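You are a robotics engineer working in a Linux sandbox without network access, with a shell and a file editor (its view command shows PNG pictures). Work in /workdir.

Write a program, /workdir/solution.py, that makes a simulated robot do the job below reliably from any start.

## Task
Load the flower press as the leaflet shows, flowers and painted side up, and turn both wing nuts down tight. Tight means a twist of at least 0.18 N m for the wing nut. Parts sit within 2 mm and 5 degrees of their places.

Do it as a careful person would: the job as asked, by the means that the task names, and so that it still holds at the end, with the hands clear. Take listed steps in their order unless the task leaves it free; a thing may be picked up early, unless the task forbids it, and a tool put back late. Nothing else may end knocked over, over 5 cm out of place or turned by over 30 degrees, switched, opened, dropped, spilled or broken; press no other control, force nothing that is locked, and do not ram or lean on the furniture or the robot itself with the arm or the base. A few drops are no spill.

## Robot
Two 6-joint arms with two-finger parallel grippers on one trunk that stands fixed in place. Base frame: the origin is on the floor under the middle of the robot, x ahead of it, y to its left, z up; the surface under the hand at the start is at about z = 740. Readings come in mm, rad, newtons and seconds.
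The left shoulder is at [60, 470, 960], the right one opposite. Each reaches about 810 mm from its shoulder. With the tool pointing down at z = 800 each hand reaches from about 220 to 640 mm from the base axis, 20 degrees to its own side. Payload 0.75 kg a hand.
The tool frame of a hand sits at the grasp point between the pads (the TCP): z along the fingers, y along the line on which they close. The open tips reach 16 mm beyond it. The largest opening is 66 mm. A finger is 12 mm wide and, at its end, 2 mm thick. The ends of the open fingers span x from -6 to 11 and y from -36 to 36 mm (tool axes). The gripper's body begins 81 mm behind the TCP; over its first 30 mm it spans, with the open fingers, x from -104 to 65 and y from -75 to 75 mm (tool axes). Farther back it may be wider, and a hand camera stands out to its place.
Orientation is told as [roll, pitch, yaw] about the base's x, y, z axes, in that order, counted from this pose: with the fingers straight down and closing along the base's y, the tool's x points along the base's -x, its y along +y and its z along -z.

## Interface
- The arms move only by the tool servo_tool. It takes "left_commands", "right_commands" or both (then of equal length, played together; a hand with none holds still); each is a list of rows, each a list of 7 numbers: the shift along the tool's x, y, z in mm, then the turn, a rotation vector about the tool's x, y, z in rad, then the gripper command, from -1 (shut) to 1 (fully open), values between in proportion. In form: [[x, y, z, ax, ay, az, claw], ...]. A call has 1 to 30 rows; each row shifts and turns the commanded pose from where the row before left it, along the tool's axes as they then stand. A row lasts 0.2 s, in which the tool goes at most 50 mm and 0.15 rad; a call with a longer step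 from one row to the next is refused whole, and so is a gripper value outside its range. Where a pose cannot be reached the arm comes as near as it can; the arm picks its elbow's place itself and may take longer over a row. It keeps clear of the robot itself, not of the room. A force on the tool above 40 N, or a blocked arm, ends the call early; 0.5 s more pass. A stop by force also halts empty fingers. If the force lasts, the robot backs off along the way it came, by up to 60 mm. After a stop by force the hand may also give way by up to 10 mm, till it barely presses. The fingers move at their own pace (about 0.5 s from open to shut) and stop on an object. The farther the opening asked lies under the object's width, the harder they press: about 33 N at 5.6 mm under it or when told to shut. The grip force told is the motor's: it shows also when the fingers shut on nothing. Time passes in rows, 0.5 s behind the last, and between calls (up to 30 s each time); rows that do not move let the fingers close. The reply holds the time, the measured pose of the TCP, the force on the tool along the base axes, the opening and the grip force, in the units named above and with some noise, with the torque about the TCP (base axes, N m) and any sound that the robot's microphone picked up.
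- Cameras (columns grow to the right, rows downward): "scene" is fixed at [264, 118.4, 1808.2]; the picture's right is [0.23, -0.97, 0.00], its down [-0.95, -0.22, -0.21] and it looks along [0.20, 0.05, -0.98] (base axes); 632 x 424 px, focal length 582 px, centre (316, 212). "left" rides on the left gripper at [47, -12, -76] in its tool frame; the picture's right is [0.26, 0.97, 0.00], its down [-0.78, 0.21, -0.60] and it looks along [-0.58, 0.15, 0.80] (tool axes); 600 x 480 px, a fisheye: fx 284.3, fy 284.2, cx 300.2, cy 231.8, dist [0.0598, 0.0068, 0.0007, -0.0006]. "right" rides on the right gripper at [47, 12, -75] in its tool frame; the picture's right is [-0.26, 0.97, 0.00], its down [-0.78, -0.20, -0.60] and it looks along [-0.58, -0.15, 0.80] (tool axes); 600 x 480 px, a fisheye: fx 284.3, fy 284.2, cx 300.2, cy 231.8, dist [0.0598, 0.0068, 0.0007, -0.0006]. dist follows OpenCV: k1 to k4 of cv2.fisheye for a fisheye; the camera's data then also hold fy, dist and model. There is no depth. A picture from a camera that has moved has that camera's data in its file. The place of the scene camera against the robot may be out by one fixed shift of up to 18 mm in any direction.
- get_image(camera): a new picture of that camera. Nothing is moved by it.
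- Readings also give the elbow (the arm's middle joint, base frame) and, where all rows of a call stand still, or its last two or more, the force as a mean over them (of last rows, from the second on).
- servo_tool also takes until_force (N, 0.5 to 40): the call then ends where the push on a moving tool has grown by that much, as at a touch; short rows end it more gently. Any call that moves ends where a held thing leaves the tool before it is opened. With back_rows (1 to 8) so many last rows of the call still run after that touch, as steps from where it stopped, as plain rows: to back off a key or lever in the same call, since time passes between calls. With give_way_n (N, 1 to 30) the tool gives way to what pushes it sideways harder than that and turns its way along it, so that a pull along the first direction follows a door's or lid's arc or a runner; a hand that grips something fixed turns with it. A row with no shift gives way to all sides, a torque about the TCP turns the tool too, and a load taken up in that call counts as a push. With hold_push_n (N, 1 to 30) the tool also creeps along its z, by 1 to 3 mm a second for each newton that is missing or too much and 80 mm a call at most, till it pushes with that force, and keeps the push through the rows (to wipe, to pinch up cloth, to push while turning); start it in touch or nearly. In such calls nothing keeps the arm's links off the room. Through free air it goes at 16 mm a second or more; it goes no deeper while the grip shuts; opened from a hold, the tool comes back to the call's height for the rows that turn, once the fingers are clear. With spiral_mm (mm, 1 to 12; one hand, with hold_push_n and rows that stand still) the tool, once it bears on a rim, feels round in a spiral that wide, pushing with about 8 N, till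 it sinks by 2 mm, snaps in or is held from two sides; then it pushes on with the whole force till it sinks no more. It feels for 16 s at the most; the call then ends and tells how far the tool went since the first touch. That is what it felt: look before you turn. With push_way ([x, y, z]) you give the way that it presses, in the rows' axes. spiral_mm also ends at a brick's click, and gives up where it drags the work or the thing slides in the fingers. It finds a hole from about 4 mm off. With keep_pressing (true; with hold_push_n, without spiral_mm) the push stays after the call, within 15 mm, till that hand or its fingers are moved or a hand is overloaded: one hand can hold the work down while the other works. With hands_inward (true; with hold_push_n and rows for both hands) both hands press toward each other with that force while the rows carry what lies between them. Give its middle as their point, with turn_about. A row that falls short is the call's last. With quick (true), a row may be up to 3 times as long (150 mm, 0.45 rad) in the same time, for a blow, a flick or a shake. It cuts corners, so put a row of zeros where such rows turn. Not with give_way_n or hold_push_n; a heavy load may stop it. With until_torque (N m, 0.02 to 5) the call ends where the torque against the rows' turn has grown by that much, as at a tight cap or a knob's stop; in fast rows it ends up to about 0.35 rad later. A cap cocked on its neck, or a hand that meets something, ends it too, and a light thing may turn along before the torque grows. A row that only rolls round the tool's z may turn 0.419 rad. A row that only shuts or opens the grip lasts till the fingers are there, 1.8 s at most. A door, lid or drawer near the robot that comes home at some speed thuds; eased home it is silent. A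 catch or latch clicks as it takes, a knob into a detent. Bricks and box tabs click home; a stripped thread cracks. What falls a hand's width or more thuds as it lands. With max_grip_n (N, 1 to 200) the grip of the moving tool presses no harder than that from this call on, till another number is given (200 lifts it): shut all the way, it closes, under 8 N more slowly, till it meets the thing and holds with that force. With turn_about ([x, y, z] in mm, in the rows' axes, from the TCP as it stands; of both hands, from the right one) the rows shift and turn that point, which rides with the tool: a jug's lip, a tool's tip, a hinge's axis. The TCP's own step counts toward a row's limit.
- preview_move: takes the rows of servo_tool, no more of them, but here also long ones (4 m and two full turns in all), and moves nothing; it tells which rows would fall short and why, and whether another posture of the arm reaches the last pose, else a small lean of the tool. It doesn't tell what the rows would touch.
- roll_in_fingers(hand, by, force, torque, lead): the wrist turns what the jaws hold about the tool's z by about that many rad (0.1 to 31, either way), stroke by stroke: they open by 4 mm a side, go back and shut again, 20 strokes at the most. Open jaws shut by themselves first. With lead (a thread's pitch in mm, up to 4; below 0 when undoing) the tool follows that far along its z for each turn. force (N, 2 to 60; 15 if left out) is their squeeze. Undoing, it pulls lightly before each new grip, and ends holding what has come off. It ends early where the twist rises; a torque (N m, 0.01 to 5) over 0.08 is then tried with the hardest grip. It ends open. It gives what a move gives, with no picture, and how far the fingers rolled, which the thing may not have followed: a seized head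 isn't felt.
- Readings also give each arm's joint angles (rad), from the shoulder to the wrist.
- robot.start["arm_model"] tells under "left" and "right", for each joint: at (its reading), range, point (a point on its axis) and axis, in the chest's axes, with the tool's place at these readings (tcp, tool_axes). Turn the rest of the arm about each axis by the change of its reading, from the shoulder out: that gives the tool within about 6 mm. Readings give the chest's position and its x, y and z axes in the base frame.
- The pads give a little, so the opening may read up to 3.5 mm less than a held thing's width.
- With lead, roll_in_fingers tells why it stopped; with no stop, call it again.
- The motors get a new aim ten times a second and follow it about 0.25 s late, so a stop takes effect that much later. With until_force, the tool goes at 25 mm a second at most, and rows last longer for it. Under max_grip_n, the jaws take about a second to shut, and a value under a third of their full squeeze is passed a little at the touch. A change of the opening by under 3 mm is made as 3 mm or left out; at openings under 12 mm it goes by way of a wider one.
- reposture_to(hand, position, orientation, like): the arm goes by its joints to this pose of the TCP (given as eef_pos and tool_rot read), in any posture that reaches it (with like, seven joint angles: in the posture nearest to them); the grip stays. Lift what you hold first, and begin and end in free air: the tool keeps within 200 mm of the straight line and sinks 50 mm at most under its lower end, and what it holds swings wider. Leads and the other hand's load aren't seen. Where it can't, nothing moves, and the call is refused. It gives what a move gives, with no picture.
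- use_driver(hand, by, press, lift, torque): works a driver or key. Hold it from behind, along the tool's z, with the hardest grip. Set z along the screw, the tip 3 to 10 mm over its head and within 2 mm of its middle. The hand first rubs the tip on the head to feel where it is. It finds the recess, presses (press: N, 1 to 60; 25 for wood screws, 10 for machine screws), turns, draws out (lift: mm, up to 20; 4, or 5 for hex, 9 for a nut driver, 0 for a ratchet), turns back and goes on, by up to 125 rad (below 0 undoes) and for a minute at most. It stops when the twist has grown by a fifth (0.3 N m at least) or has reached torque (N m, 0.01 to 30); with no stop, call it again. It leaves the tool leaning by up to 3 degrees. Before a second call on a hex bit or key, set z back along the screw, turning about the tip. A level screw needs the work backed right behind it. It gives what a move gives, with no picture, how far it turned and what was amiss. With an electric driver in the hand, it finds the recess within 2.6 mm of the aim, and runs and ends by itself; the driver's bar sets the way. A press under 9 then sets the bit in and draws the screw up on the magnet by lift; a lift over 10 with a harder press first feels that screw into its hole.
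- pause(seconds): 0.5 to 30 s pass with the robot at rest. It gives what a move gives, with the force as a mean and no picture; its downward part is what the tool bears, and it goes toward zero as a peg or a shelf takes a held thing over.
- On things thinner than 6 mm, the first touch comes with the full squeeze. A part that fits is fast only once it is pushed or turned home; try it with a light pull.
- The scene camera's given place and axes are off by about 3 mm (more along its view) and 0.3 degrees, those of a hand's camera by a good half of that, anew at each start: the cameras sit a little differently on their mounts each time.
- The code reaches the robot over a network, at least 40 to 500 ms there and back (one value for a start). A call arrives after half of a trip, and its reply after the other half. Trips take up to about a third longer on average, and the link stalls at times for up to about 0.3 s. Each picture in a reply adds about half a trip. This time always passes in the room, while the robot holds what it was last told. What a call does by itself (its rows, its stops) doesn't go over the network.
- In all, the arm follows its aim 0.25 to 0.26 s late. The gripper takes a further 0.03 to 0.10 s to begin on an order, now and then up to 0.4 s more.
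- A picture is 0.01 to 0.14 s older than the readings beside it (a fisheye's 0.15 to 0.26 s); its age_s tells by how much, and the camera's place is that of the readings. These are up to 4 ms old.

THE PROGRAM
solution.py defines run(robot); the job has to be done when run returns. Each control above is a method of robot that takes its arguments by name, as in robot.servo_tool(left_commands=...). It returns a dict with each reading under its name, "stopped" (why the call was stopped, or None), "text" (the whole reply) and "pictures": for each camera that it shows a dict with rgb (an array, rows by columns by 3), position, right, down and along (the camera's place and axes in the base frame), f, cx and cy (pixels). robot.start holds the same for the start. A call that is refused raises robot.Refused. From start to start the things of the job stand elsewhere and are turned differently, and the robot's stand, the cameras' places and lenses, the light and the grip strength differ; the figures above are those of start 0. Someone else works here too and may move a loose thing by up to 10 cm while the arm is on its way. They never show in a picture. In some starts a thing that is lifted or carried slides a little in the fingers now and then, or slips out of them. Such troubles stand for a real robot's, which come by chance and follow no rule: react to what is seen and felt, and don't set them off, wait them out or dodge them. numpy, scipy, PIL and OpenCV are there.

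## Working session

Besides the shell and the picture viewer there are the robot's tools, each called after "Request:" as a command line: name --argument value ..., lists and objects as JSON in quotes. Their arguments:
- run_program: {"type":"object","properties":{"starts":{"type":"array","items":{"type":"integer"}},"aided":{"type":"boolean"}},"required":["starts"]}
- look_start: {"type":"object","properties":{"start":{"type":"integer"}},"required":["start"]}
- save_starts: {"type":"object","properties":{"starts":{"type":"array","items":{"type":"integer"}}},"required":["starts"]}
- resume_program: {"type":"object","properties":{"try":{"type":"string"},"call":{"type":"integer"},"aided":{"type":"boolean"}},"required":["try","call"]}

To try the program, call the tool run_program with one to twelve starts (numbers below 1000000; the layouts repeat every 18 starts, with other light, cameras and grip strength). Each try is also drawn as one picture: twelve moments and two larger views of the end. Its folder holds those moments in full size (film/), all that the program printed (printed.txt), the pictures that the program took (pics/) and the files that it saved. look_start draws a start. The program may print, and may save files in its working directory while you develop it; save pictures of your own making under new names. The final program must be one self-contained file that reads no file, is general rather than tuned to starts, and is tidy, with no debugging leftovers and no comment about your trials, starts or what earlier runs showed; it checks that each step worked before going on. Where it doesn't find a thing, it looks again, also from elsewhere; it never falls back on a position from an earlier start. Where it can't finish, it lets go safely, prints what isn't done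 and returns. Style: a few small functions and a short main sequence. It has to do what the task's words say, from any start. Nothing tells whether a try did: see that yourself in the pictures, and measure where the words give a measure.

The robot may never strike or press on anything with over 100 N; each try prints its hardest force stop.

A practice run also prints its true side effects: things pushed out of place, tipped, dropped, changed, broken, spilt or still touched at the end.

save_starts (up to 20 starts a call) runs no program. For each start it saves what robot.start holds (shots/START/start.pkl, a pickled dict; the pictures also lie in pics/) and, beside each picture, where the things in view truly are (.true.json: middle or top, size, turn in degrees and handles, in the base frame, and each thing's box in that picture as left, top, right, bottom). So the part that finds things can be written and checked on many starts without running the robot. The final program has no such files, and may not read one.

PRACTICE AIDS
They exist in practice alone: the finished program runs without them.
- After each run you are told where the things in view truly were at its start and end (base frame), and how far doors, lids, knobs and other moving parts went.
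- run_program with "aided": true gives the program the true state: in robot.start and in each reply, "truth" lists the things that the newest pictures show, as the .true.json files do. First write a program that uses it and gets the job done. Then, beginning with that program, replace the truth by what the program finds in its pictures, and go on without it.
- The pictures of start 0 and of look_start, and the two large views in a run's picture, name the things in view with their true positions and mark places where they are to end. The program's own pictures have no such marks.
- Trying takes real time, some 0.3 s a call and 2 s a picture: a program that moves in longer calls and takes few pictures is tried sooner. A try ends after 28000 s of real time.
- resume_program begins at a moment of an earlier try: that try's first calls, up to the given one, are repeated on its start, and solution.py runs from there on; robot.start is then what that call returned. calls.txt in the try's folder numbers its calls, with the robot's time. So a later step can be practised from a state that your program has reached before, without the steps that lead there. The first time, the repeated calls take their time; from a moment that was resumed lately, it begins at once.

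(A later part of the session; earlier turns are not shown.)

```bash
cd /workdir && cat src/a_geom.py src/a0_const.py src/c_see.py
```

```text
from collections import Counter
from contextlib import suppress
from itertools import product

import cv2
import numpy as np
from scipy.spatial.transform import Rotation

inv = np.linalg.inv
norm = np.linalg.norm


def frame(R=np.eye(3), p=(0, 0, 0)):
    M = np.eye(4)
    M[:3, :3], M[:3, 3] = R, p
    return M


def shift(x=0, y=0, z=0):
    return frame(p=(x, y, z))


def turn(axis, angle):
    c, s = np.cos(angle), np.sin(angle)
    i, j = {"x": (1, 2), "y": (2, 0), "z": (0, 1)}[axis]
    M = np.eye(4)
    M[i, i], M[i, j], M[j, i], M[j, j] = c, -s, s, c
    return M


def twist(v):
    return frame(cv2.Rodrigues(np.array(v[3:], float))[0], v[:3])


def untwist(M):
    R = M[:3, :3]
    sine = np.array([R[2, 1] - R[1, 2], R[0, 2] - R[2, 0], R[1, 0] - R[0, 1]]) / 2
    return np.concatenate([M[:3, 3], sine * np.arctan2(norm(sine), (np.trace(R) - 1) / 2) / (norm(sine) + 1e-18)])


def place(M, points):
    return np.asarray(points, float) @ M[:3, :3].T + M[:3, 3]


def flat(x, y, z, yaw):
    return shift(x, y, z) @ turn("z", yaw)


def heading(M):
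    return np.arctan2(M[1, 0], M[0, 0])


DOWN = turn("y", np.pi)
SHOULDER = {"left": np.array([60., 470, 960]), "right": np.array([60., -470, 960])}
UPPER, BEND, FORE, HAND = 305.82, 0.19547, 300., 199.75


def forward(side, q):
    """Pose of the TCP for the six joint angles."""
    return (shift(*SHOULDER[side]) @ turn("z", q[0]) @ turn("y", q[1] + BEND) @ shift(z=UPPER)
            @ turn("y", q[2] - BEND) @ shift(z=FORE) @ turn("z", q[3]) @ turn("y", q[4])
            @ turn("z", q[5]) @ shift(z=HAND))


def inverse(side, M):
    """Joint angles for a pose of the TCP; a pose out of reach gives a straight elbow."""
    w = M[:3, 3] - HAND * M[:3, 2] - SHOULDER[side]
    elbow = np.arccos(np.clip((w @ w - UPPER ** 2 - FORE ** 2) / (2 * UPPER * FORE), -1, 1))
    waist = np.arctan2(w[1], w[0])
    lean = np.arctan2(norm(w[:2]), w[2]) - np.arctan2(FORE * np.sin(elbow), UPPER + FORE * np.cos(elbow))
    W = (turn("z", waist) @ turn("y", lean + elbow)).T @ M
    return np.array([waist, lean - BEND, elbow + BEND, np.arctan2(W[1, 2], W[0, 2]),
                     np.arccos(np.clip(W[2, 2], -1, 1)), np.arctan2(W[2, 1], -W[2, 0])])
TABLE = 740.
BOLTS, BOLT_LENGTH = (-70, 70), 48
LOOSE = (20, 20, 20, .2, .2, .2)
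THICKNESS = {"pad": 4, "daisy": 3, "violet": 3, "fern": 3, "board": 12, "base": 14}
MOUNT = {side: frame(Rotation.from_euler("xyz", (-36.65, 0, 90 + 14.83 * s), degrees=True).as_matrix(), (47.1, 12.55 * s, -75.75))
         for side, s in (("left", -1), ("right", 1))}
FINGER = np.array([(7., 0, 16), (-2, 0, 16), (7, 4, 15), (-17, 0, -54), (20, 0, -60), (30, 28, -59), (-36, 41, -81)])
METAL = (.27, .14)
CONTRAST = np.array([(200, -200, 0), (65, 65, -130), (25, 25, 25)], np.float32)
WING = np.array([(5.7, 1.4), (11.3, 3.4), (17, 10.3), (16.3, 17.2), (11.6, 17.8), (8.9, 16.3), (5.3, 8.6)])
RESTING = {"pad": TABLE + 18, "daisy": TABLE + 17, "violet": TABLE + 17, "fern": TABLE + 17, "base": TABLE + 14}
BAND = np.array([3, 18, 6, 3.2, 4.5, 3.9]) * 1e-3
SOFTNESS = np.array([0, 1, .36, 1.12, .49, 1])
ERRORS = np.array([.02, .015, .015, .04, .03, .05] + [1.5] * 3 + [.004] * 3 + [2.5] * 3 + [.012] * 2)
TRUNK, CLEAR, CELL = 201., 850., 2.5
SHELL = np.array([(x * a, y * b, z) for x, y, z in ((14, 62, -60), (25, 25, -162)) for a in (1, -1) for b in (1, -1)] + [(-94, 0, -149), (56, 0, -80)])
PINCH = np.array([2.5, 0, 11])
LAYERS = ("pad", "daisy", "pad", "violet", "pad", "fern", "pad", "board")
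TIGHT, STROKES = .65, 12
RIDGE = TABLE + 16
STANCES = {"nut": [shift(z=z) @ turn("y", pitch) @ turn("z", roll) @ shift(z=-9) for z, pitch, roll in
                   ((9, 0, 0), (7, 1.57, 0), (7, 1.57, .34), (7, 1.57, -.34), (5.6, 2.08, 0))],
           "washer": [shift(z=z) @ turn("y", pitch) for z, pitch in ((2, 0), (6, 0), (16, 0), (4, .25), (10, .6), (12, .95))]}
SMALL_SLACK = {"nut": (3, 3, 1, .02, .02, .1), "washer": (3, 3, 1, .05, .05, .01)}
STACK = sum(THICKNESS[kind] for kind in LAYERS)
FORCE = {"pad": 10, "daisy": 8, "violet": 8, "fern": 8, "board": 25, "base": 200, "washer": 200, "nut": 25}
FAIR = {"pad": .6, "daisy": .6, "violet": .6, "fern": .6, "board": .6, "base": .45, "washer": .42, "nut": .45}


# ---------------------------------------------------------------- pictures

class View:
    """A picture of a hand camera, and the camera's pose in the frame in which things are sought."""

    def __init__(self, picture, mount, joints, opening):
        self.joints, self.pose = joints, mount
        self.focal, self.centre = np.array([picture["f"], picture["fy"]]), np.array([picture["cx"], picture["cy"]])
        self.lens = np.r_[picture["dist"][::-1], 1]
        self.clear = self.free_of_fingers(picture["rgb"].shape[:2], opening)
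        rgb = cv2.GaussianBlur(picture["rgb"].astype(np.float32), (0, 0), .6) + 2
        r, g, b = cv2.split(rgb)
        table = (g > .97 * r) & (g > 1.1 * b) & (g > 50) & (self.clear > 0)
        self.rgb = rgb / np.median(rgb[table] if table.any() else rgb.reshape(-1, 3), 0)

    def free_of_fingers(self, shape, opening):
        rows, columns = np.indices(shape)
        clear = (np.hypot(columns - self.centre[0], rows - self.centre[1]) < 340) & (rows < 410)
        clear = clear.astype(np.uint8)
        share = np.linspace(0, 1, 6)[:, None, None, None]
        hull = (FINGER[:, None] * share + FINGER * (1 - share)).reshape(-1, 3) + (0, opening / 2, 0)
        for sign in (1, -1):
            cv2.fillConvexPoly(clear, cv2.convexHull(self.pixels(np.eye(4), hull * (1, sign, 1)).astype(np.int32)), 0)
        return cv2.erode(clear, np.ones((7, 7), np.uint8)).astype(np.float32)

    def pixels(self, pose, points):
        p = place(inv(self.pose) @ pose, points)
        off_axis = np.hypot(p[..., 0], p[..., 1]) + 1e-9
        angle = np.arctan2(off_axis, p[..., 2])
        return p[..., :2] * (angle * np.polyval(self.lens, angle ** 2) / off_axis)[..., None] * self.focal + self.centre

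    def colours(self, pose, points):
        """For a 2-D array of points: tint (red and blue, against the table's), brightness and whether seen."""
        pixels = self.pixels(pose, points)
        rgb = sample(self.rgb, pixels)
        return tint_of(rgb), rgb[..., 1], sample(self.clear, pixels) > .99


def tint_of(rgb):
    return np.log((rgb[..., ::2] + 1e-3) / (rgb[..., 1:2] + 1e-3))


def grid(half_x, half_y, step):
    x, y = np.meshgrid(np.arange(-half_x, half_x + step / 2, step), np.arange(-half_y, half_y + step / 2, step))
    return np.dstack([x, y, 0 * x])


def sample(image, pixels):
    return cv2.remap(image, pixels.astype(np.float32), None, cv2.INTER_LINEAR)


def ring(centre, radius, count):
    """Outline of a level circle: rows of point, tangent and weight."""
    a = np.linspace(0, 2 * np.pi, count, endpoint=False)
    return np.c_[centre + radius * np.c_[np.cos(a), np.sin(a), 0 * a], -np.sin(a), np.cos(a), 0 * a, 1 + 0 * a]


def line(start, end, count, weight=1.):
    way = np.subtract(end, start, dtype=float)
    return np.c_[start + np.outer((np.arange(count) + .5) / count, way), np.tile([*way / norm(way), weight], (count, 1))]


def slab(eye, thickness):
    """Outline of a plate whose top is at z = 0; where a side shows, its edges are less distinct."""
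    corners = np.array([(1, -1), (1, 1), (-1, 1), (-1, -1), (1, -1)]) * (85, 27)
    sides = []
    for a, b in zip(corners, corners[1:]):
        shows = (eye[:2] - (a + b) / 2) @ (a + b) > 0
        for z in {-thickness * shows, 0 if thickness > 8 else -thickness * shows}:
            sides.append(line((*a, z), (*b, z), 45, .2 if shows else 1))
    return np.vstack(sides)


def plate_outline(thickness):
    return lambda eye: np.vstack([slab(eye, thickness)] + [ring((x, 0, 0), 3.7, 20) for x in BOLTS])


def bolt_outline(eye, x, low):
    """The silhouette of a bolt, anticlockwise: its flanks and the far rim of its chamfered tip."""
    away = np.array([x - eye[0], -eye[1], 0])
    sine, slant = min(3 / norm(away), 1), norm(away) / (eye[2] - BOLT_LENGTH)
    away /= norm(away)
    left, right = ((x, 0, 0) + 3 * (side * np.sqrt(1 - sine ** 2) * np.cross((0, 0, 1), away) - sine * away) for side in (1, -1))
    rim = ring((x, 0, BOLT_LENGTH - 1), 3, 40)
    outward = (rim[:, :3] - (x, 0, 0)) @ away / 3
    rim[outward * slant > 1, :3] = ring((x, 0, BOLT_LENGTH), 2, 40)[outward * slant > 1, :3]
    foot, top = (0, 0, max(low + 2.5, BOLT_LENGTH - 20)), (0, 0, BOLT_LENGTH - 1.5)
    return np.vstack([line(right + foot, right + top, 12, min(slant, 1)), rim[outward > -sine], line(left + top, left + foot, 12, min(slant, 1))])


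def bolts_outline(stack, bolts=BOLTS):
    return lambda eye: np.vstack([bolt_outline(eye, x, stack) for x in bolts])


def press_outline(stack):
    """Outline of the base, whose top is at z = 0, under a stack of some height."""
    return lambda eye: np.vstack([slab(eye, THICKNESS["base"] + stack) + (0, 0, stack, 0, 0, 0, 0), bolts_outline(stack)(eye)])


def washer_outline(eye):
    """Of each of its two walls, the rim that shows against the ground."""
    rows = np.vstack([ring(0, 9, 40), ring(0, 3.5, 20)])
    rows[:, 2] = -2 * ((rows[:, :2] @ eye[:2] > 0) == (np.arange(60) < 40))
    return rows


def nut_outline(eye):
    """Rims of the hub and of the wings: z is the nut's axis, from its foot, and y runs along the wings."""
    parts, face = [], 1.4 * np.sign(eye[0])
    for z, radius, faces in ((0, 7, eye[2] < 0), (8.3, 6, eye[2] > 8.3)):
        rim = ring((0, 0, z), radius, 24)
        parts += [rim, ring((0, 0, z), 3.4, 16)] if faces else [rim[rim[:, :2] @ eye[:2] > 0]]
    for side in (1, -1):
        for (y, z), (y2, z2) in zip(WING, WING[1:]):
            shows = (z2 - z) * (side * eye[1] - y) > (y2 - y) * (eye[2] - z)
            parts += [line((x, side * y, z), (x, side * y2, z2), 5, .5 if shows else 1) for x in (face, -face)[:1 + shows]]
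    rows = np.vstack(parts)
    sight = eye - rows[:, :3]
    x, y, z = (rows[:, :3] + np.arange(1, 26.)[:, None, None] * sight / norm(sight, axis=1, keepdims=True)).T
    hub = (abs(np.hypot(x, y) - 5) < 1.7 - z / 8.3) & (abs(z - 4.15) < 4)
    wing = (abs(x) < 1.2) & np.all([(z2 - z1) * (abs(y) - y1) < (y2 - y1) * (z - z1) for (y1, z1), (y2, z2) in zip(WING, np.roll(WING, -1, 0))], 0)
    return rows[~np.any(hub | wing, 1)]


OUTLINES = {kind: plate_outline(thickness) for kind, thickness in THICKNESS.items()}
OUTLINES.update(base=press_outline(0), washer=washer_outline, nut=nut_outline)


def project(view, pose, outline):
    """The rows of an outline, their pixels and the directions along them in the picture."""
    rows = outline((inv(pose) @ view.pose)[:3, 3])
    pixels = view.pixels(pose, rows[:, :3])
    along = view.pixels(pose, rows[:, :3] + .1 * rows[:, 3:6]) - pixels
    return rows, pixels, along / (norm(along, axis=1, keepdims=True) + 1e-12)


def trace(view, pose, outline, radius):
    """Finds the edge across each point of an outline, within so many pixels."""
    rows, pixels, along = project(view, pose, outline)
    across = along[:, ::-1] * (-1, 1)
    steps = np.arange(-radius - 1, radius + 1.1, .5)
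    spots = pixels[:, None] + across[:, None] * steps[:, None]
    profile = sum(sample(view.rgb, spots + k * along[:, None]) for k in (-1, 0, 1)) @ CONTRAST.T / 3
    slope = norm(profile[:, 2:] - profile[:, :-2], axis=2)
    best = np.argmax(slope[:, 1:-1] * np.exp(-.5 * (steps[2:-2] / radius) ** 2), 1)
    a, b, c = (slope[np.arange(len(rows)), best + k] for k in range(3))
    offset = steps[2 + best] + .5 * np.clip(.5 * (a - c) / np.minimum(a - 2 * b + c, -1e-6), -1, 1)
    seen = sample(view.clear, spots).min(1) > .99
    return rows[seen, :3], (pixels + across * offset[:, None])[seen], across[seen], rows[seen, 6], b[seen] > 4


def fit(view, guess, outline, slack, radii=(12, 8, 5, 3, 2, 2), pivot=None):
    """Moves a pose until its outline lies on the picture's edges; slack is how far it may shift and turn about a pivot.

    Gives the pose, its information matrix and the share of the visible outline that was matched.
    """
    pivot = guess if pivot is None else pivot
    change, prior, attached = np.zeros(6), np.diag(1 / np.square(slack)), inv(pivot) @ guess

    def misses(change):
        return ((view.pixels(pivot @ twist(change) @ attached, points) - edge) * across).sum(1)

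    for radius in radii:
        points, edge, across, worth, found = trace(view, pivot @ twist(change) @ attached, outline, radius)
        slopes = np.stack([misses(change + 1e-4 * e) - misses(change - 1e-4 * e) for e in np.eye(6)], 1) / 2e-4
        for _ in range(3):
            miss = misses(change)
            pull = slopes.T * worth * found / (1 + (miss / (.2 * radius)) ** 2) * (2 / radius) ** 2
            information = pull @ slopes
            change = change - np.linalg.solve(information + prior, pull @ miss + prior @ change)
    return pivot @ twist(change) @ attached, information, worth[found & (abs(misses(change)) < .8)].sum() / (worth.sum() + 8)


def any_edge(view, spots, across):
    step = np.square((sample(view.rgb, spots + 1.5 * across) - sample(view.rgb, spots - 1.5 * across)) @ CONTRAST.T).sum(2)
    return step / (step + 150)


def outer_edge(view, spots, across):
    """Whether the ground's tint ends just here, as it does at no shadow and at no glint."""
    ground, outer, inner = (tint_of(sample(view.rgb, spots + k * across)) for k in (12, 2, -2))
    return np.exp(-np.square(norm(outer - ground, axis=2) / .15)) - np.exp(-np.square(norm(inner - ground, axis=2) / .15))


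def evidence(view, pose, outline, offsets, judge):
    """How much edge a picture shows along an outline, for each of many small shifts of its pose."""
    rows, pixels, along = project(view, pose, outline)
    slopes = [view.pixels(shift(*e) @ pose, rows[:, :3]) - pixels for e in np.eye(3)]
    worth = rows[:, 6] * (sample(view.clear, pixels[None])[0] > .99)
    return judge(view, pixels + np.tensordot(offsets, slopes, 1), along[:, ::-1] * (-1, 1)) @ worth / (worth.sum() + 8)


def seek(view, guesses, outline, slack, span, pivot=None, judge=any_edge, tries=8, radii=(3, 2, 2)):
    """Slides some guesses by up to span mm, level or in a pivot's x and y, and gives the best fit of the likeliest."""
    step = min(norm(guesses[0][:3, 3] - view.pose[:3, 3]) / 150, span / 6)
    offsets = grid(span, span, step).reshape(-1, 3) @ (np.eye(3) if pivot is None else pivot[:3, :3].T)
    scores = np.array([evidence(view, guess, outline, offsets, judge) for guess in guesses])
    fits = []
    for _ in range(tries):
        which, where = np.unravel_index(scores.argmax(), scores.shape)
        scores[which, norm(offsets - offsets[where], axis=1) < 2.1 * step] = 0
        start = shift(*offsets[where]) @ guesses[which]
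        fits.append(fit(view, start, outline, slack, radii, shift(*start[:3, 3]) if pivot is None else pivot))
    return max(fits, key=lambda found: found[2])
```

```bash
cd /workdir && cat src/d_find.py src/e_arm.py
```

```text
# ---------------------------------------------------------------- finding things

class Thing:
    """A part of the press: its kind, its pose, the information matrix of that pose and how well its outline matched."""

    def __init__(self, kind, pose, information=None, matched=0, stack=0, ground=TABLE):
        self.kind, self.pose, self.information, self.matched = kind, pose, information, matched
        self.stack, self.ground = stack, ground

    def outline(self, eye):
        return (press_outline(self.stack) if self.stack else OUTLINES[self.kind])(eye)

    def spot(self):
        """The point 10 mm above its ground about which a wing nut or a washer lies."""
        return np.r_[place(self.pose, BOUNDS[self.kind].mean(0))[:2], self.ground + 10]

    def covers(self, point, margin=0):
        if self.kind in STANCES:
            return norm((point - self.spot())[:2]) < 15
        return np.all(abs(place(inv(self.pose), point)[:2]) < BOUNDS[self.kind][0, :2] + margin)


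def standing(pose):
    """A fitted pose of the base, set level on the table with its x axis to the left."""
    return flat(*pose[:2, 3], RESTING["base"], heading(pose) % np.pi)


def unrolled(pose):
    """A wing nut's pose; if it lies, then turned about its axis until its wings are level."""
    return pose @ turn("z", np.arctan(pose[2, 1] / pose[2, 0])) if pose[2, 2] < .7 else pose


def spot_shapes(mask, seen, step, inner, outer, least):
    """Places and turns at which a map's mask fills one shape and is empty in a rim around it, best first."""
    size = int(norm(outer, axis=1).max() / step) + 1
    angles = np.radians(np.arange(0, 180, 6))
    scores = []
    for angle in angles:
        kernels = np.zeros((2, 2 * size + 1, 2 * size + 1), np.float32)
        for kernel, corners in zip(kernels, (inner, outer)):
            corners = corners @ turn("z", angle)[:2, :2].T / step + size
            cv2.fillPoly(kernel, [np.round(corners * 16).astype(np.int32)], 1, shift=4)
        kernels[1] -= cv2.dilate(kernels[0], np.ones((5, 5), np.uint8))
        filled, spilt = (cv2.filter2D(np.where(seen, mask, unknown).astype(np.float32), -1, kernel / kernel.sum())
                         for kernel, unknown in zip(kernels, (.6, .3)))
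        scores.append(filled - spilt)
    best, which = np.max(scores, 0), np.argmax(scores, 0)
    peaks = np.argwhere((best > least) & (best == cv2.dilate(best, np.ones((size | 1, size | 1), np.uint8))))
    return [(tuple(p), angles[which[tuple(p)]]) for p in sorted(peaks, key=lambda p: -best[tuple(p)])]


def box(half_x, half_y):
    return np.array([(1., 1), (-1, 1), (-1, -1), (1, -1)]) * (half_x, half_y)


def has_bolts(view, pose, stack=0):
    """Whether metal shows where the bolts would stand, on a top that is in view and of another colour."""
    bolts, _, seen = view.colours(pose, [[(bolt, 0, z) for z in np.linspace(max(stack + 3, 10), 45, 18)] for bolt in BOLTS])
    top, _, shown = view.colours(pose @ shift(z=stack), grid(81, 21, 6))
    return (np.sum((norm(bolts - METAL, axis=2) < .17) & seen) > max(.6 * seen.sum(), 10)
            and np.mean((norm(top - METAL, axis=2) > .15) & (norm(top, axis=2) > .17) & shown) > .5)


def kind_of_plate(view, pose):
    """Tells a plate by the colour of its margin, its flowers and its bolts or holes; None if it is no plate."""
    points = grid(81, 23, 1)
    tint, light, seen = view.colours(pose, points)
    x, y = abs(points[..., 0]), abs(points[..., 1])
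    if seen.mean() < .65:
        return None
    margin = seen & (y > 19)
    red, blue = ground = np.median(tint[margin], 0)
    flowers = tint[seen & (x < 55) & (y < 16) & (norm(tint - ground, axis=2) > .25)]
    holes = [light[seen & (np.hypot(points[..., 0] - b, y) < 2.5)] for b in BOLTS]
    holes = [np.median(hole) < .82 * np.median(light[margin]) for hole in holes if len(hole) > 15]
    plain = len(flowers) < 300
    if plain and red > .3 and blue < 0 and has_bolts(view, pose):
        return "base"
    if not holes or not all(holes):
        return None
    if plain:
        return "pad" if red > .3 and blue < 0 else None
    if blue > 0:
        return "fern" if red > .25 else "daisy"
    return "violet" if np.median(flowers[:, 1]) > .4 else "board"


def table_map(view, height, step):
    """The table below a view as a map: its points, their tint, and which of them are well seen."""
    span = min(1.7 * (view.pose[2, 3] - TABLE), 450)
    points = grid(span, span, step) + (*view.pose[:2, 3], height)
    tint, _, seen = view.colours(np.eye(4), points)
    seen &= (norm(points - view.pose[:3, 3], axis=2) < 2 * (view.pose[2, 3] - TABLE)) & (abs(points[..., 0] - 520) < 330) & (abs(points[..., 1]) < 760)
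    x, y, width, height = cv2.boundingRect(seen.astype(np.uint8))
    part = np.s_[max(y - 20, 0):y + height + 20, max(x - 20, 0):x + width + 20]
    return points[part], tint[part], seen[part]


def oblongs(view, height, half_x=85, half_y=27):
    """Places and turns of the oblongs of some size that stand out from the table."""
    points, tint, seen = table_map(view, height, 2.5)
    shapes = spot_shapes(norm(tint, axis=2) > .2, seen, 2.5, box(half_x - 3, half_y - 3), box(half_x + 11, half_y + 11), .42)
    return [(*points[at][:2], yaw) for at, yaw in shapes]


def find_press(view, stack):
    """The base, standing level with a stack of some height on it."""
    found = []
    for x, y, yaw in oblongs(view, RESTING["base"] + stack / 2):
        guesses = [flat(x, y, RESTING["base"], yaw + more) for more in (-.05, 0, .05)]
        pose, information, matched = seek(view, guesses, press_outline(stack), (15, 15, 1, .003, .003, .2), 12, radii=(6, 3, 2, 2))
        if matched > .6 and has_bolts(view, pose, stack):
            found.append(Thing("base", standing(pose), information, matched, stack))
    return found


def find_plates(view):
    plates = []
    for x, y, yaw in oblongs(view, TABLE + 16):
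        pose = fit(view, flat(x, y, TABLE + 16, yaw), OUTLINES["pad"], LOOSE)[0]
        kind = kind_of_plate(view, pose)
        if kind:
            level = flat(x, y, RESTING.get(kind, TABLE + 12), heading(pose))
            pose, information, matched = max((fit(view, start, OUTLINES[kind], LOOSE, (8, 5, 3, 2, 2)) for start in (pose, level)), key=lambda found: found[2])
            if matched > (.6 if kind == "base" else .7) and all(norm(pose[:3, 3] - other.pose[:3, 3]) > 30 for other in plates):
                plates.append(Thing(kind, pose, information, matched))
    return plates


def metal_spots(view, ground=TABLE):
    """Small patches of metal that lie at some height within the table's bounds: their areas and places."""
    points, tint, seen = table_map(view, ground + 10, 1.25)
    bare = (norm(tint, axis=2) < .17) & seen
    metal = (norm(tint - METAL, axis=2) < .15) & seen & ~bare
    radius = norm(grid(32.5, 32.5, 1.25), axis=2)
    area = cv2.filter2D(metal * 1., -1, np.clip(1 - (radius / 20) ** 2, 0, 1)) - cv2.filter2D(np.where(seen, metal, .1), -1, 1. * (abs(radius - 27) < 5))
    within = cv2.erode(bare.astype(np.uint8), np.ones((11, 11), np.uint8))
    if within.any():
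        cv2.fillConvexPoly(within, cv2.convexHull(cv2.findNonZero(within)), 1)
    peaks = (area > 25) & (area == cv2.dilate(area, np.ones((21, 21), np.uint8))) & (within > 0) & (abs(points[..., 0] - 473) < 257)
    return list(zip(area[peaks], points[peaks]))


def turn_washer(view, pose):
    """A washer's pose with the y axis where fingers find room: across the ridge that bears it, or else beside the ridge."""
    if pose[2, 2] < .985:
        return pose @ turn("z", np.arctan2(pose[2, 1], pose[2, 0]))
    yaw = next((yaw for *rest, yaw in oblongs(view, TABLE + 4, 39, 20) if norm(rest - pose[:2, 3]) < 60), 0)
    return flat(*pose[:3, 3], yaw + np.pi / 2 * (pose[2, 3] > RIDGE - 5))


def metal_share(view, kind, pose):
    """How much of a washer, a standing nut's hub or a lying nut's wings shows as metal while the ground about it does not."""
    def share(points):
        tint, _, seen = view.colours(np.eye(4), points[None])
        return np.mean((norm(tint - METAL, axis=2) < .2) & (norm(tint, axis=2) > .12) & seen)

    wings = np.array([(0, side * y, z) for y, z in (WING + WING.mean(0)) / 2 for side in (1, -1)])
    body = ring(0, 6.2, 24) if kind == "washer" else ring((0, 0, 8), 4.7, 24) if pose[2, 2] > .7 else wings
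    points = place(pose, body[:, :3])
    return share(points) * min(1.3 - share(ring(points.mean(0), 24, 24)[:, :3]), 1)


def small_guesses(view, spot, kind):
    """The ways in which a wing nut or a washer may lie about a spot 10 mm above its ground, fitted to a near view."""
    for stance in STANCES[kind]:
        step = 10 if kind == "nut" else 30 if stance[2, 2] < 1 else 360
        guesses = [flat(*spot - (0, 0, 10), yaw) @ stance for yaw in np.radians(np.arange(0, 360, step))]
        pose, _, matched = seek(view, guesses, OUTLINES[kind], SMALL_SLACK[kind], 8, tries=5)
        matched *= metal_share(view, kind, pose)
        if matched > .3:
            yield Thing(kind, pose, matched=matched, ground=spot[2] - 10)


def confirm_small(view, guesses):
    """The guess that a view from another side bears out best; None if it bears out none."""
    for thing in guesses:
        pose, _, matched = seek(view, [thing.pose], thing.outline, SMALL_SLACK[thing.kind], 4, tries=3)
        thing.matched = np.sqrt(thing.matched * matched * metal_share(view, thing.kind, pose))
    thing = max(guesses, key=lambda thing: thing.matched)
    if thing.matched > .43:
        thing.pose = turn_washer(view, thing.pose) if thing.kind == "washer" else unrolled(thing.pose)
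        return thing


def washer_on(view, seat):
    """The pose of a washer that lies flat near a seat, and how well it shows."""
    pose, _, matched = seek(view, [seat], lambda eye: washer_outline(eye)[:40], (1, 1, 1, .003, .003, .01), 6)
    note("seated", (inv(seat) @ pose)[:3, 3], round(matched, 2), round(metal_share(view, "washer", pose), 2))
    record("fit", "washer", pose)
    return pose, matched * metal_share(view, "washer", pose)


def nut_on(view, seat, heights=(0, 3, 6)):
    """The pose of a wing nut that stands at one of some heights above a seat, and how well it shows."""
    guesses = [seat @ flat(0, 0, z, yaw) for z in heights for yaw in np.arange(0, np.pi, .1)]
    pose, _, matched = seek(view, guesses, nut_outline, (1, 1, 1, .01, .01, .1), 5)
    note("nut", (inv(seat) @ pose)[:3, 3].round(1), round(heading(pose), 2), round(matched, 2))
    record("fit", "nut", pose)
    return pose, matched


# ---------------------------------------------------------------- the arms

class Trouble(Exception):
    """A step did not work."""


def must(chosen, what):
    if chosen is None:
        raise Trouble(f"found no way to take {what}")
    return chosen


def sag(q):
    """How far each soft joint's aim has to lead it to bear the arm's weight."""
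    def energy(q):
        return 9.4 * forward("left", q)[2, 2] + 13.3 * np.cos(q[1] + q[2]) + 18.3 * np.cos(q[1] + BEND)
    return SOFTNESS * [energy(q + 1e-3 * e) - energy(q) for e in np.eye(6)]


class Rig:
    """The robot and its newest readings."""

    def __init__(self, robot):
        self.robot, self.reply = robot, robot.start

    def call(self, control, **arguments):
        self.reply = getattr(self.robot, control)(**arguments)
        return self.reply["stopped"]


class Arm:
    """One arm, steered by its joints. Poses are true ones: the readings plus the offsets found by calibrate."""

    def __init__(self, rig, side):
        self.rig, self.side, self.sign = rig, side, 1 if side == "left" else -1
        self.sightings, self.claw = [], 1.
        self.load = self.grasp = self.held = None
        self.band = BAND
        self.adjust(0 * ERRORS)
        self.aim = self.joints() + sag(self.joints())

    def read(self, name):
        return self.rig.reply[f"{self.side}_{name}"]

    def joints(self):
        return inverse(self.side, frame(Rotation.from_euler("xyz", self.read("tool_rot")).as_matrix(), self.read("eef_pos")) @ DOWN)

    def adjust(self, errors):
        """Sets the errors of the joints' zeros, of the camera's mount and of the arm's own mount."""
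        self.errors = errors
        self.offsets, camera, stand = np.split(errors * ERRORS, [6, 12])
        self.mount = MOUNT[self.side] @ twist(camera)
        self.stand = shift(*SHOULDER[self.side]) @ twist([*stand, 0]) @ shift(*-SHOULDER[self.side])

    def tool(self, joints):
        return self.stand @ forward(self.side, joints + self.offsets)

    def solve(self, pose):
        return inverse(self.side, inv(self.stand) @ pose) - self.offsets

    def pose(self):
        return self.tool(self.joints())

    def reaches(self, pose, elbow=.33):
        """Whether a pose lies within the joints' ranges and clear of the robot's body."""
        q = self.solve(pose)
        x, _, z = place(forward(self.side, q), SHELL).T
        return (q[1] < 1.19 and q[2] > BEND + elbow and abs(q[3]) < 2.8 and .2 < q[4] < 2.1 and abs(q[5]) < 2.9
                and np.min(x + .5 * np.maximum(z - 806, 0)) > TRUNK)

    def send(self, aims, **options):
        """Plays joint aims, one per row; tells why it was stopped, if it was."""
        poses = [forward(self.side, q) for q in [self.aim, *aims]]
        rows = [[*untwist(inv(a) @ b).tolist(), self.claw] for a, b in zip(poses, poses[1:])]
        for first in range(0, len(rows), 30):
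            stopped = self.rig.call("servo_tool", **{self.side + "_commands": rows[first:first + 30]}, **options)
            if stopped or "out of reach" in self.rig.reply["text"]:
                note("stopped", self.side, stopped, [t for t in self.rig.reply["text"].split("\n") if "out of reach" in t])
                self.aim = self.joints()
                return stopped or "out of reach"
        self.aim = aims[-1]

    def move(self, goal, straight=False, pace=1., touching=False, **options):
        """Goes to a pose, leading every joint by its friction and its sag."""
        start, end = self.joints(), self.solve(goal)
        here = self.pose()
        spin = untwist(inv(here) @ goal) * (0, 0, 0, 1, 1, 1)

        def between(t):
            if straight:
                return self.solve(shift(*t * (goal - here)[:3, 3]) @ here @ twist(t * spin))
            return start + t * (end - start)

        poses = [forward(self.side, between(t)) for t in np.linspace(0, 1, 9)]
        steps = np.array([untwist(inv(a) @ b) for a, b in zip(poses, poses[1:])])
        count = int(8 * max(norm(steps[:, :3], axis=1).max() / 32, norm(steps[:, 3:], axis=1).max() / .1) / pace) + 1
        way = [between(t) for t in np.linspace(0, 1, count + 1)]
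        senses = np.clip(np.diff(way, axis=0) * count / .003, -1, 1)
        leads = [self.band * sense + sag(q) for sense, q in zip(senses, way[1:])]
        aims = [start + leads[0]] + [q + lead for q, lead in zip(way[1:], leads)]
        first = int(np.abs(aims[0] - self.aim).max() / .045) + 1
        aims = [self.aim + (aims[0] - self.aim) * k / first for k in range(1, first)] + aims
        stopped = self.send(aims + [aims[-1]] * 2 + [end + sag(end)], **options)
        if not stopped and not touching:
            error = np.clip(self.joints() - end, -.03, .03)
            self.aim = self.aim + .3 * error
            self.band = np.clip(self.band - .25 * error * np.trunc(senses[-1]), .5 * BAND, 2 * BAND)
        record("move", self.side, start, end, self.joints(), self.band, touching, self.read("contact_force"))
        return stopped

    def settle(self, goal, within=1.5, **options):
        """Goes to a pose and corrects until the tool is within so many mm of it."""
        for _ in range(5):
            stopped = self.move(goal, **options)
            if stopped or norm(untwist(inv(goal) @ self.pose()) * (1, 1, 1, 60, 60, 60)) < within:
                return stopped

    def roll(self, aim, end, step, **options):
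        """Rolls the last joint alone to an angle, in steps of that size, while the others keep to an aim."""
        angles = np.linspace(self.aim[5], end, int(abs(end - self.aim[5]) / step) + 2)
        return self.send([np.r_[aim[:5], angle] for angle in angles], **options)

    def grip(self, opening, force=200):
        """Sets the fingers and gives their opening."""
        self.claw = opening / 33 - 1
        self.send([self.aim] * (6 if opening == 0 else 3), max_grip_n=force)
        return self.read("width")

    def holds(self):
        return self.load and self.grasp.fits(self.read("width"))

    def look(self):
        picture = self.rig.robot.get_image(camera=self.side)["pictures"][self.side]
        view = self.posed(View(picture, self.mount, self.joints(), self.read("width")))
        record("pic", self.side, "", picture, view.joints, self.read("width"), view.pose, self.mount)
        return view

    def posed(self, view):
        view.pose = self.tool(view.joints) @ self.mount
        return view

    def remember(self, view, plate):
        """Keeps the sight of a level plate for calibrate."""
        if plate.kind in RESTING:
            sight = inv(view.pose) @ plate.pose
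            floor = [.15 + norm(sight[:3, 3]) / 1500] * 3 + [.001] * 3
            spread = inv(plate.information + np.diag(1 / np.square(LOOSE))) + np.diag(np.square(floor))
            self.sightings.append((plate.kind, view.joints, sight, np.linalg.cholesky(inv(spread)).T))


def calibrate(arms):
    """Finds the arms' errors with which all sights of the level plates agree."""
    plates, sights, n = [], [], len(ERRORS)
    for number, arm in enumerate(arms):
        for kind, q, sight, weight in arm.sightings:
            M = arm.tool(q) @ arm.mount @ sight
            same = [i for i, (k, x, y, _) in enumerate(plates) if k == kind and norm(M[:2, 3] - (x, y)) < 40]
            if not same:
                plates.append((kind, *M[:2, 3], heading(M)))
            owner = same[0] if same else len(plates) - 1
            columns = np.r_[n * number + np.arange(n), n * len(arms) + 3 * owner + np.arange(3)]
            sights.append((columns, (arm, plates[owner], q, sight, weight)))

    def miss(x, arm, plate, q, sight, weight):
        arm.adjust(x[:n])
        seen = arm.tool(q) @ arm.mount @ sight
        px, py, yaw = plate[1:] + x[n:] * (30, 30, .2)
        yaw += np.pi * np.round((heading(seen) - yaw) / np.pi)
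        return weight @ untwist(inv(seen) @ flat(px, py, RESTING[plate[0]], yaw))

    x = np.concatenate([arm.errors for arm in arms] + [np.zeros(3 * len(plates))])
    for tolerance in (100, 30, 10, 5, 3, 3, 3):
        normal, pull = np.eye(len(x)), x.copy()
        for columns, sight in sights:
            r = miss(x[columns], *sight)
            slopes = np.stack([miss(x[columns] + 1e-4 * e, *sight) - r for e in np.eye(n + 3)], 1) / 1e-4
            trust = 1 / (1 + r @ r / tolerance ** 2)
            normal[np.ix_(columns, columns)] += trust * slopes.T @ slopes
            pull[columns] += trust * slopes.T @ r
        x -= np.linalg.solve(normal, pull)
    note("calibrated", len(sights), len(plates), x[:n * len(arms)].round(1), np.percentile([norm(miss(x[c], *s)) for c, s in sights], [50, 80, 100]))
    for number, arm in enumerate(arms):
        arm.adjust(x[n * number:n * number + n])
```

```bash
cd /workdir && cat src/f_survey.py src/g_plan.py
```

```text
# ---------------------------------------------------------------- the survey

def hand(x, y, z, yaw=0., tilt=0.):
    """Tool pose; yaw is where its camera looks, and a negative tilt points the fingers that way too."""
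    return flat(x, y, z, yaw) @ DOWN @ turn("y", tilt)


def bearing(arm, point):
    return np.arctan2(*(point[:2] - SHOULDER[arm.side][:2])[::-1])


class Job:
    """Both arms, and what is known of the table."""

    def __init__(self, robot):
        self.rig = Rig(robot)
        self.arms = [Arm(self.rig, "left"), Arm(self.rig, "right")]
        self.things, self.busy, self.table = [], list(self.arms), Table()
        self.site, self.layers, self.washers, self.strokes, self.tight = None, [], [], {}, []
        self.mishaps, self.dice = 0, np.random.default_rng(0)

    def use(self, arm):
        """Parks the other arm at its side of the table."""
        for other in self.busy:
            if other is not arm:
                rise(other, 880)
                other.move(hand(330, 470 * other.sign, 980))
        self.busy = [arm]
        return arm

    def missing(self):
        """The kinds of the things that should lie on the table and are not listed."""
        kinds = ["base", *LAYERS[len(self.layers):], *["washer"] * (2 - len(self.washers)), *["nut"] * (2 - len(self.strokes))]
        return Counter(kinds) - Counter(thing.kind for thing in self.things)

    @property
    def press(self):
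        return must(next(iter(self.all("base")), None), "the base")

    def stack(self):
        return sum(THICKNESS[kind] for kind in self.layers)

    def all(self, *kinds):
        return [thing for thing in self.things if thing.kind in kinds]


def aloft(arm, pose, height=CLEAR):
    """A pose raised to a height, and drawn toward the shoulder as far as that takes."""
    inward = flat(0, 0, 0, bearing(arm, pose[:3, 3]))[:3, 0] * -1
    for back in range(0, 200, 5):
        raised = shift(*back * inward + (0, 0, max(height - pose[2, 3], 0))) @ pose
        if arm.solve(raised)[2] > BEND + .25:
            break
    return raised


def rise(arm, height=CLEAR):
    if arm.pose()[2, 3] < height - 8:
        return arm.move(aloft(arm, arm.pose(), height), straight=True, pace=.6)


def travel(arm, goal, height=CLEAR):
    """Goes to a pose over the top of all that is on the table."""
    stopped = rise(arm, height) or arm.move(aloft(arm, goal, height))
    if stopped or goal[2, 3] < height and arm.move(goal, straight=True, pace=.6) not in (None, "out of reach"):
        raise Trouble("the arm was stopped on its way")


SWEEPS = ([(420, y, -90, tilt) for y, tilt in ((120, -20), (110, 0), (210, 0), (330, 0), (460, 0), (590, 0), (700, 0))],
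          [(x, y, 0, 0) for x, y in ((270, 560), (400, 560), (540, 500), (520, 260), (400, 140), (270, 120))],
          [(x, y, -70, tilt) for x, y, tilt in ((330, 60, -10), (330, 200, 0), (520, 180, -15), (560, 280, 0), (560, 400, 0), (500, 530, 0), (400, 660, 0))])


def sweep(job, arm, number):
    """Yields views of the arm's half of the table; each number gives other ones."""
    job.use(arm).grip(10)
    for x, y, yaw, tilt in SWEEPS[number]:
        travel(arm, hand(x, y * arm.sign, 1020, np.radians(yaw) * arm.sign, np.radians(tilt)))
        yield arm.look()


def circle(job, arm, point):
    """Yields near views of a point, with the hand turned and tilted in many ways."""
    job.use(arm)
    for yaw, tilt, distance in ((-1.5, 0, 110), (-.8, -.4, 130), (0, -.1, 110), (.8, .3, 140), (1.5, -.3, 110), (2.4, .5, 90)):
        for back in np.linspace(0, .5, 11):
            aim = point + back * (SHOULDER[arm.side] - point) * (1, 1, 0)
            M = hand(*aim, bearing(arm, point) + arm.sign * yaw, tilt) @ shift(z=-distance)
            if arm.reaches(M):
                arm.move(M)
                yield arm.look()
                break


def look_at(job, arm, point, distance=90):
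    """A view of a point from above, from as near as the arm gets, and from another side after each mishap."""
    poses = (hand(*point, bearing(arm, point) + yaw, tilt) @ shift(15, 0, -distance - back) for back in (0, 50, 100, 150)
             for tilt in (0, -.3, -.6, -.8) for yaw in np.roll((0, .6, -.6, 1.2, -1.2), job.mishaps))
    travel(job.use(arm), next((pose for pose in poses if arm.reaches(pose)), arm.pose()), TABLE + 130)
    return arm.look()


def look_again(arm):
    """A view of the same point with the camera on another side of the hand."""
    poses = (arm.pose() @ shift(-15) @ turn("z", roll) @ shift(15) for roll in (2.2, -2.2, 1.6, -1.6, 1, -1))
    arm.move(next(filter(arm.reaches, poses), arm.pose()))
    return arm.look()


def find_small(job, arm, point, kinds):
    """A wing nut or a washer, not listed and not on a bolt, about a point 10 mm above its ground; None if there is none."""
    job.use(arm).grip(66)
    view = look_at(job, arm, point)
    guesses = [guess for _, spot in metal_spots(view, point[2] - 10) for kind in kinds
               if norm(spot - point) < 40 and not any(thing.covers(spot) for thing in job.all(*STANCES))
               for guess in small_guesses(view, spot, kind)
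               if all(norm((guess.spot() - place(press.pose, (bolt, 0, 0)))[:2]) > 7 for press in job.all("base") for bolt in BOLTS)]
    thing = confirm_small(look_again(arm), guesses) if guesses else None
    note("small", np.array(point), sorted((round(float(g.matched), 2) for g in guesses), reverse=True)[:3], thing and (thing.kind, thing.pose[:3, 3], thing.pose[2, 2].round(2)))
    thing and record("fit", thing.kind, thing.pose)
    return thing


def look_for_small(job, views, likely):
    """Goes near some likely places and then the patches of metal on the table until all washers and wing nuts are listed."""
    spots = sorted((spot for view in views for spot in metal_spots(view)), key=lambda spot: max(spot[1][0] - 600, 0) - spot[0])
    visited = []
    for spot in likely + [spot for _, spot in spots]:
        kinds = [kind for kind in STANCES if kind in job.missing()]
        if (kinds and len(visited) < 16 and all(norm(spot - other) > 20 for other in visited)
                and not any(thing.covers(spot, 3) for thing in job.things if spot[2] < TABLE + 20)):
            visited.append(spot)
            job.things += filter(None, [find_small(job, job.arms[int(spot[1] < 0)], spot, kinds)])


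def measure_press(job, view):
    """Measures the press by its outline; it may have turned about the part of it that is under the hand."""
    press = job.press
    near = shift(np.clip(place(inv(press.pose), view.pose[:3, 3])[0], *BOLTS))
    guesses = [press.pose @ near @ turn("z", yaw) @ inv(near) for yaw in (0, -.02, .02, -.05, .05, -.1, .1, -.15, .15, -.2, .2)]
    pose, _, matched = seek(view, guesses, press.outline, (5, 5, .3 if press.stack else 1.5, .003, .003, .05), 9, radii=(5, 3, 2, 2))
    note("press", untwist(inv(press.pose) @ pose) * (1, 1, 1, 1e3, 1e3, 1e3), round(matched, 2))
    record("fit", job.stack(), pose)
    if matched < .42:
        raise Trouble("the press is not where it was")
    press.pose = standing(pose)
    return pose


def look_at_press(job, arm):
    return measure_press(job, look_at(job, arm, job.press.pose[:3, 3] + (0, 0, job.stack())))


def seat(job, view, bolt):
    """Where the top of a washer around a bolt would be, as a view shows the press."""
    return measure_press(job, view) @ shift(bolt, 0, STACK + 2)


def sides(job, bolt):
    """The arm on a bolt's side, and the other one."""
    return job.arms[::np.sign(bolt)]


def review_bolts(job):
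    """Corrects the lists of the washers and wing nuts that are on the bolts; gives places on the board where more may lie."""
    for bolt in [bolt for bolt in BOLTS if bolt not in job.tight]:
        arm = job.use(sides(job, bolt)[0])
        arm.grip(66)
        view = look_at(job, arm, place(job.press.pose, (bolt, 0, STACK)), 70)
        if bolt not in job.washers:
            job.washers += [bolt] if washer_on(view, seat(job, view, bolt))[1] > .5 else []
        elif nut_on(view, seat(job, view, bolt))[1] > FAIR["nut"]:
            job.strokes.setdefault(bolt, 0)
        else:
            job.strokes.pop(bolt, None)
    return list(place(job.press.pose, [(x, 0, STACK + 10) for x in (-60, 60, 0)]))


def list_plates(job, plates):
    """Lists the press and the best matched of some plates, each once, as far as their kinds are missing."""
    for plate in sorted(plates, key=lambda plate: (plate.kind != "base", -plate.matched)):
        if (plate.kind in job.missing() and plate.pose[0, 3] < 775
                and all(norm((plate.pose - other.pose)[:2, 3]) > 25 for other in job.all(plate.kind, "base"))):
            job.things.append(plate)


def take_stock(job, fresh=()):
    """Lists the things on the table and maps it, looking from more places while some are missing."""
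    known = [thing.spot() for thing in job.all(*STANCES)]
    views, plates, job.things = [], [], []
    for number in range(len(SWEEPS)):
        if number or not fresh:
            fresh = [view for arm in job.arms for view in sweep(job, arm, number)]
        views += fresh
        for view in fresh:
            plates += find_press(view, job.stack()) + [plate for plate in find_plates(view) if plate.kind != "base"]
        job.things = job.all(*STANCES)
        list_plates(job, plates)
        look_for_small(job, views, known + (review_bolts(job) if job.stack() == STACK and job.all("base") else []))
        note("groups", dict(job.missing()), [(t.kind, round(float(t.matched), 2), *t.pose[:3, 3].round().tolist()) for t in job.things])
        if not job.missing():
            break
    job.table = Table(views)


def study(arm, view):
    """Keeps a view's plates for calibrate, and gives them."""
    plates = [plate for plate in find_plates(view) if plate.kind in RESTING]
    for plate in plates:
        arm.remember(view, plate)
    return plates


def survey(job):
    """Calibrates both arms on the plates and lists the things on the table."""
    views, plates = [], []
    for arm in job.arms:
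        for view in sweep(job, arm, 0):
            views.append((arm, view))
            plates += study(arm, view)
        near = [plate.pose[:3, 3] for plate in plates if plate.kind != "base" and (plate.pose[1, 3] - 80) * arm.sign > 0]
        if not near:
            raise Trouble(f"the {arm.side} hand's camera shows no plate")
        for view in circle(job, arm, np.mean(near, 0)):
            study(arm, view)
        calibrate([arm])
    middle = min(plates, key=lambda plate: abs(plate.pose[1, 3]) + plate.pose[0, 3]).pose[:3, 3]
    for arm in job.arms[::-1]:
        views.append((arm, look_at(job, arm, middle, 140)))
        study(*views[-1])
    calibrate(job.arms)
    take_stock(job, [arm.posed(view) for arm, view in views])


# ---------------------------------------------------------------- planning

class Table:
    """A map of where the table is bare."""

    def __init__(self, views=()):
        self.points = grid(400, 800, CELL) + (550, 0, TABLE + 5)
        self.bare = self.points[..., 0] < 230
        for view in views:
            tint, _, seen = view.colours(np.eye(4), self.points)
            near = norm(self.points - view.pose[:3, 3], axis=2) < 2 * (view.pose[2, 3] - TABLE)
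            self.bare |= seen & near & (norm(tint, axis=2) < .17)

    def cells(self, points):
        return (points[..., :2] - self.points[0, 0, :2]) / CELL

    def heights(self, things, gone=()):
        """Height of the top of whatever stands on each cell."""
        heights = np.where(self.bare, TABLE, TABLE + 19).astype(np.float32)
        for thing in [*gone, *(thing for thing in things if thing not in gone)]:
            corners = place(thing.pose, BOUNDS[thing.kind])
            outline = cv2.convexHull(np.round(self.cells(corners)).astype(np.int32))
            cv2.fillConvexPoly(heights, outline, TABLE if thing in gone else corners[:, 2].max())
        return heights

    def under(self, heights, points):
        return sample(heights, self.cells(points)[None])[0]


def block(half_x, half_y, low, high):
    return np.array([(*corner, z) for corner in box(half_x, half_y) for z in (low, high)])


BOUNDS = {kind: block(87, 29, -thickness, 0) for kind, thickness in THICKNESS.items()}
BOUNDS.update(base=block(89, 31, -14, BOLT_LENGTH), washer=block(9, 9, -2, 0), nut=block(9, 19, -2, 19))
BODY = np.array([(x, y, z) for xs, half, z in (((-22, 0, 22), 78, -70), ((40, 58), 22, -68), ((66,), 22, -80), ((-104, -90, -75, -60), 35, -86))
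                 for x in xs for y in np.linspace(-half, half, half // 7 + 1)])


def fingers(opening):
    return np.array([(x, side * (opening / 2 + y), z) for z, (left, right), thick in
                     ((16, (-2.5, 7.5), 2), (8, (-5, 10), 5), (0, (-8, 12), 7), (-20, (-16, 16), 14), (-55, (-32, 32), 24))
                     for x in np.linspace(left, right, 3) for y in (0, thick) for side in (1, -1)])


class Grasp:
    """A way to hold a thing: the tool's pose in the thing's frame, the width held, and how little it is liked."""

    def __init__(self, point, width, cost, yaw=0, tilt=0, lean=0):
        yaw, tilt, lean = np.radians([yaw, tilt, lean])
        self.pose = flat(*point, yaw) @ DOWN @ turn("y", tilt) @ turn("x", lean) @ shift(*-PINCH)
        self.width, self.opening, self.cost = width, min(width + 12, 66), cost
        self.fingers = fingers(self.opening)

    def fits(self, width):
        return -4 < width - self.width < 2


def grasps(thing):
    if thing.kind == "base" and thing.stack < STACK:
        return [Grasp((bolt, 0, max(thing.stack + 13, 30)), 6, (tilt / 25) ** 2, yaw, -tilt)
                for bolt in BOLTS for yaw in range(0, 360, 15) for tilt in (0, 15, 30, 42, 52)]
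    if thing.kind == "washer":
        scope = 90 if thing.pose[2, 3] < thing.ground + 3.5 else 30
        return [Grasp((0, 0, 0), 18, (tilt / 15) ** 2 + 3 * abs(yaw) / scope, flip + yaw, -tilt)
                for flip in (0, 180) for yaw in range(-scope, scope + 1, 15) for tilt in (0, 10, 20, 30, 40, -20, -40)]
    if thing.kind == "nut":
        return ([Grasp((0, 0, 12), 33, 0, flip, tilt) for flip in (0, 180) for tilt in range(-160, 161, 5)]
                + [Grasp((0, 0, 6), 11, 4, yaw, 0, lean) for lean in (90, -90) for yaw in range(0, 360, 5)])
    z = thing.stack - min(THICKNESS[thing.kind] / 2, 4)
    return [Grasp((-end * x, 0, z), 54, cost + (tilt / 15) ** 2 + abs(lean) / 2, 90 - 90 * end, -tilt, lean)
            for x, cost in ((28, 0), (14, .5), (60, 1)) for end in (1, -1) for tilt in (0, 10, 20, 28, 36, 44) for lean in (0, 8, -8)]


def strain(job, arm, pose, grasp, heights):
    """How awkward a pose of the hand is; infinite where it is out of reach or its body meets something."""
    body, tips = place(pose, BODY), place(pose, grasp.fingers)
    if tips[:, 2].min() < TABLE or np.any(body[:, 2] < np.maximum(job.table.under(heights, body) + 6, TABLE + 13)) or not arm.reaches(pose):
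        return np.inf
    q, tops = arm.solve(pose), np.minimum(job.table.under(heights, tips), RESTING["base"] + max(job.stack(), 6))
    return .03 * np.maximum(tops - tips[:, 2], 0).sum() + max(abs(q[5]) - 2, 0) * 3 + max(BEND + .8 - q[2], 0) * 2 + 1 - abs(pose[2, 2])


def swings_clear(arm, thing, grasp, goal):
    """Whether a load stays off the robot's body and above the things on the table on its way to a goal."""
    start, end = (arm.solve(aloft(arm, pose @ grasp.pose)) for pose in (thing.pose, goal))
    way = np.vstack([place(arm.tool(q) @ inv(grasp.pose), BOUNDS[thing.kind]) for q in np.linspace(start, end, 9)])
    return way[:, 0].min() > TRUNK and way[:, 2].min() > TABLE + 45


def plan(job, things, goals, choices=grasps):
    """The best arm, thing, grasp and goal; goals gives pairs of a cost and a pose for a thing. Mishaps vary the choice."""
    best, least = None, np.inf
    for thing in things:
        heights, picks = job.table.heights(job.things, [thing]), []
        for grasp in choices(thing):
            lift = max(thing.ground + 1.5 - place(thing.pose @ grasp.pose, grasp.fingers)[:, 2].min(), 0)
            grasp.pose = inv(thing.pose) @ shift(z=lift) @ thing.pose @ grasp.pose
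            cost = grasp.cost + .2 * lift - 5 * (thing.ground > TABLE + 20) + job.mishaps * job.dice.random() / 2
            picks += [(cost + strain(job, arm, thing.pose @ grasp.pose, grasp, heights), arm, grasp) for arm in job.arms if lift < 7]
        ends = sorted(goals(thing), key=lambda end: end[0])
        for cost, arm, grasp in sorted(picks, key=lambda pick: pick[0]):
            for extra, goal in ends:
                if cost + extra >= least - .05:
                    break
                total = cost + extra + strain(job, arm, goal @ grasp.pose, grasp, heights)
                if total < least and swings_clear(arm, thing, grasp, goal):
                    best, least = (arm, thing, grasp, goal), total
    note("plan", best and (best[0].side, best[1].kind, best[1].pose[:3, 3].round(), best[2].cost, round(least, 1), best[3][:3, 3].round()))
    return best


def room(job, gone, more=()):
    """A function that tells how far points of the table are from anything that stands on it."""
    bare = job.table.heights([*job.things, *more], gone) <= TABLE
    distance = cv2.distanceTransform(cv2.medianBlur(bare.astype(np.uint8), 3), cv2.DIST_L2, 5) * CELL
    return lambda points: job.table.under(distance, np.array(points))


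def end_hold(arm, press):
    """A pose in which an arm holds the loaded press by the end on its side, leaning outward; None if there is none."""
    end = np.sign(press[1, 0]) * arm.sign
    poses = (press @ Grasp((75 * end, 0, STACK - 3), 54, 0, 90 + 90 * end, -tilt).pose for tilt in (45, 49, 42))
    return next((pose for pose in poses if arm.reaches(pose)), None)


def workable(job, press):
    """Whether each arm reaches the bolt on its side and can hold its end of the press."""
    bolts = place(press, [(bolt, 0, 0) for bolt in BOLTS])
    return all(norm((bolts - SHOULDER[arm.side])[:, :2], axis=1).min() < 565 and end_hold(arm, press) is not None for arm in job.arms)


def work_places(job, gone):
    """Poses for the base with their costs, the best of each turn: on bare table, near both arms and with room to drift."""
    distance, places = room(job, gone), []
    for yaw in (0, -.1, .1, -.2, .2, -.3, .3, -.4, .4):
        options = []
        for x, y in product(range(257, 400, 4), range(-90, 91, 15)):
            pose = flat(x, y, RESTING["base"], np.pi / 2 + yaw)
            gap = distance(place(pose, grid(85, 27, 9).reshape(-1, 3))).min()
            if gap > 4 and workable(job, shift(-2) @ pose):
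                far = np.array([norm((place(pose, (bolt, 0, 0)) - shoulder)[:2]) for bolt in BOLTS for shoulder in SHOULDER.values()])
                tight = sum(not workable(job, shift(-drift) @ pose) for drift in (6, 10, 14))
                options.append((max(35 - gap, 0) / 8 + 10 / gap + np.maximum(far - 590, 0).sum() / 20 + tight / 2
                                + abs(x - 277) / 100 + abs(y) / 100 + 2 * abs(yaw), pose))
        places += sorted(options, key=lambda option: option[0])[:2]
    return sorted(places, key=lambda option: option[0])


def nut_places(job, nut, upright, arms):
    """Poses on bare table, out of the press's way and near one of some arms, in which a nut may be put down."""
    distance = room(job, [nut], [Thing("base", job.site)])
    spots = grid(90, 345, 15).reshape(-1, 3) + (370, 0, TABLE)
    far = np.min([norm((spots - SHOULDER[arm.side])[:, :2], axis=1) for arm in arms], 0)
    costs = np.maximum(90 - distance(spots), 0) / 15 + norm(spots - nut.pose[:3, 3], axis=1) / 400 + np.maximum(far - 480, 0) / 40
    chosen = []
    for i in np.argsort(costs):
        if len(chosen) < 8 and far[i] < 575 and distance(spots[i:i + 1]) > 30 and all(norm(spots[i] - spots[j]) > 70 for j in chosen):
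            chosen.append(i)
    if upright:
        stances = [(lean ** 2 * 12, shift(z=7 * abs(np.sin(lean))) @ turn("y", lean)) for lean in (0, -.2, .2, -.4, .4, -.55, .55)]
    else:
        stances = [(0, shift(-9, 0, 7) @ turn("y", np.pi / 2))]
    return [(costs[i] + cost, flat(*spots[i], yaw) @ stance) for i in chosen for yaw in np.radians(np.arange(0, 360, 45)) for cost, stance in stances]
```

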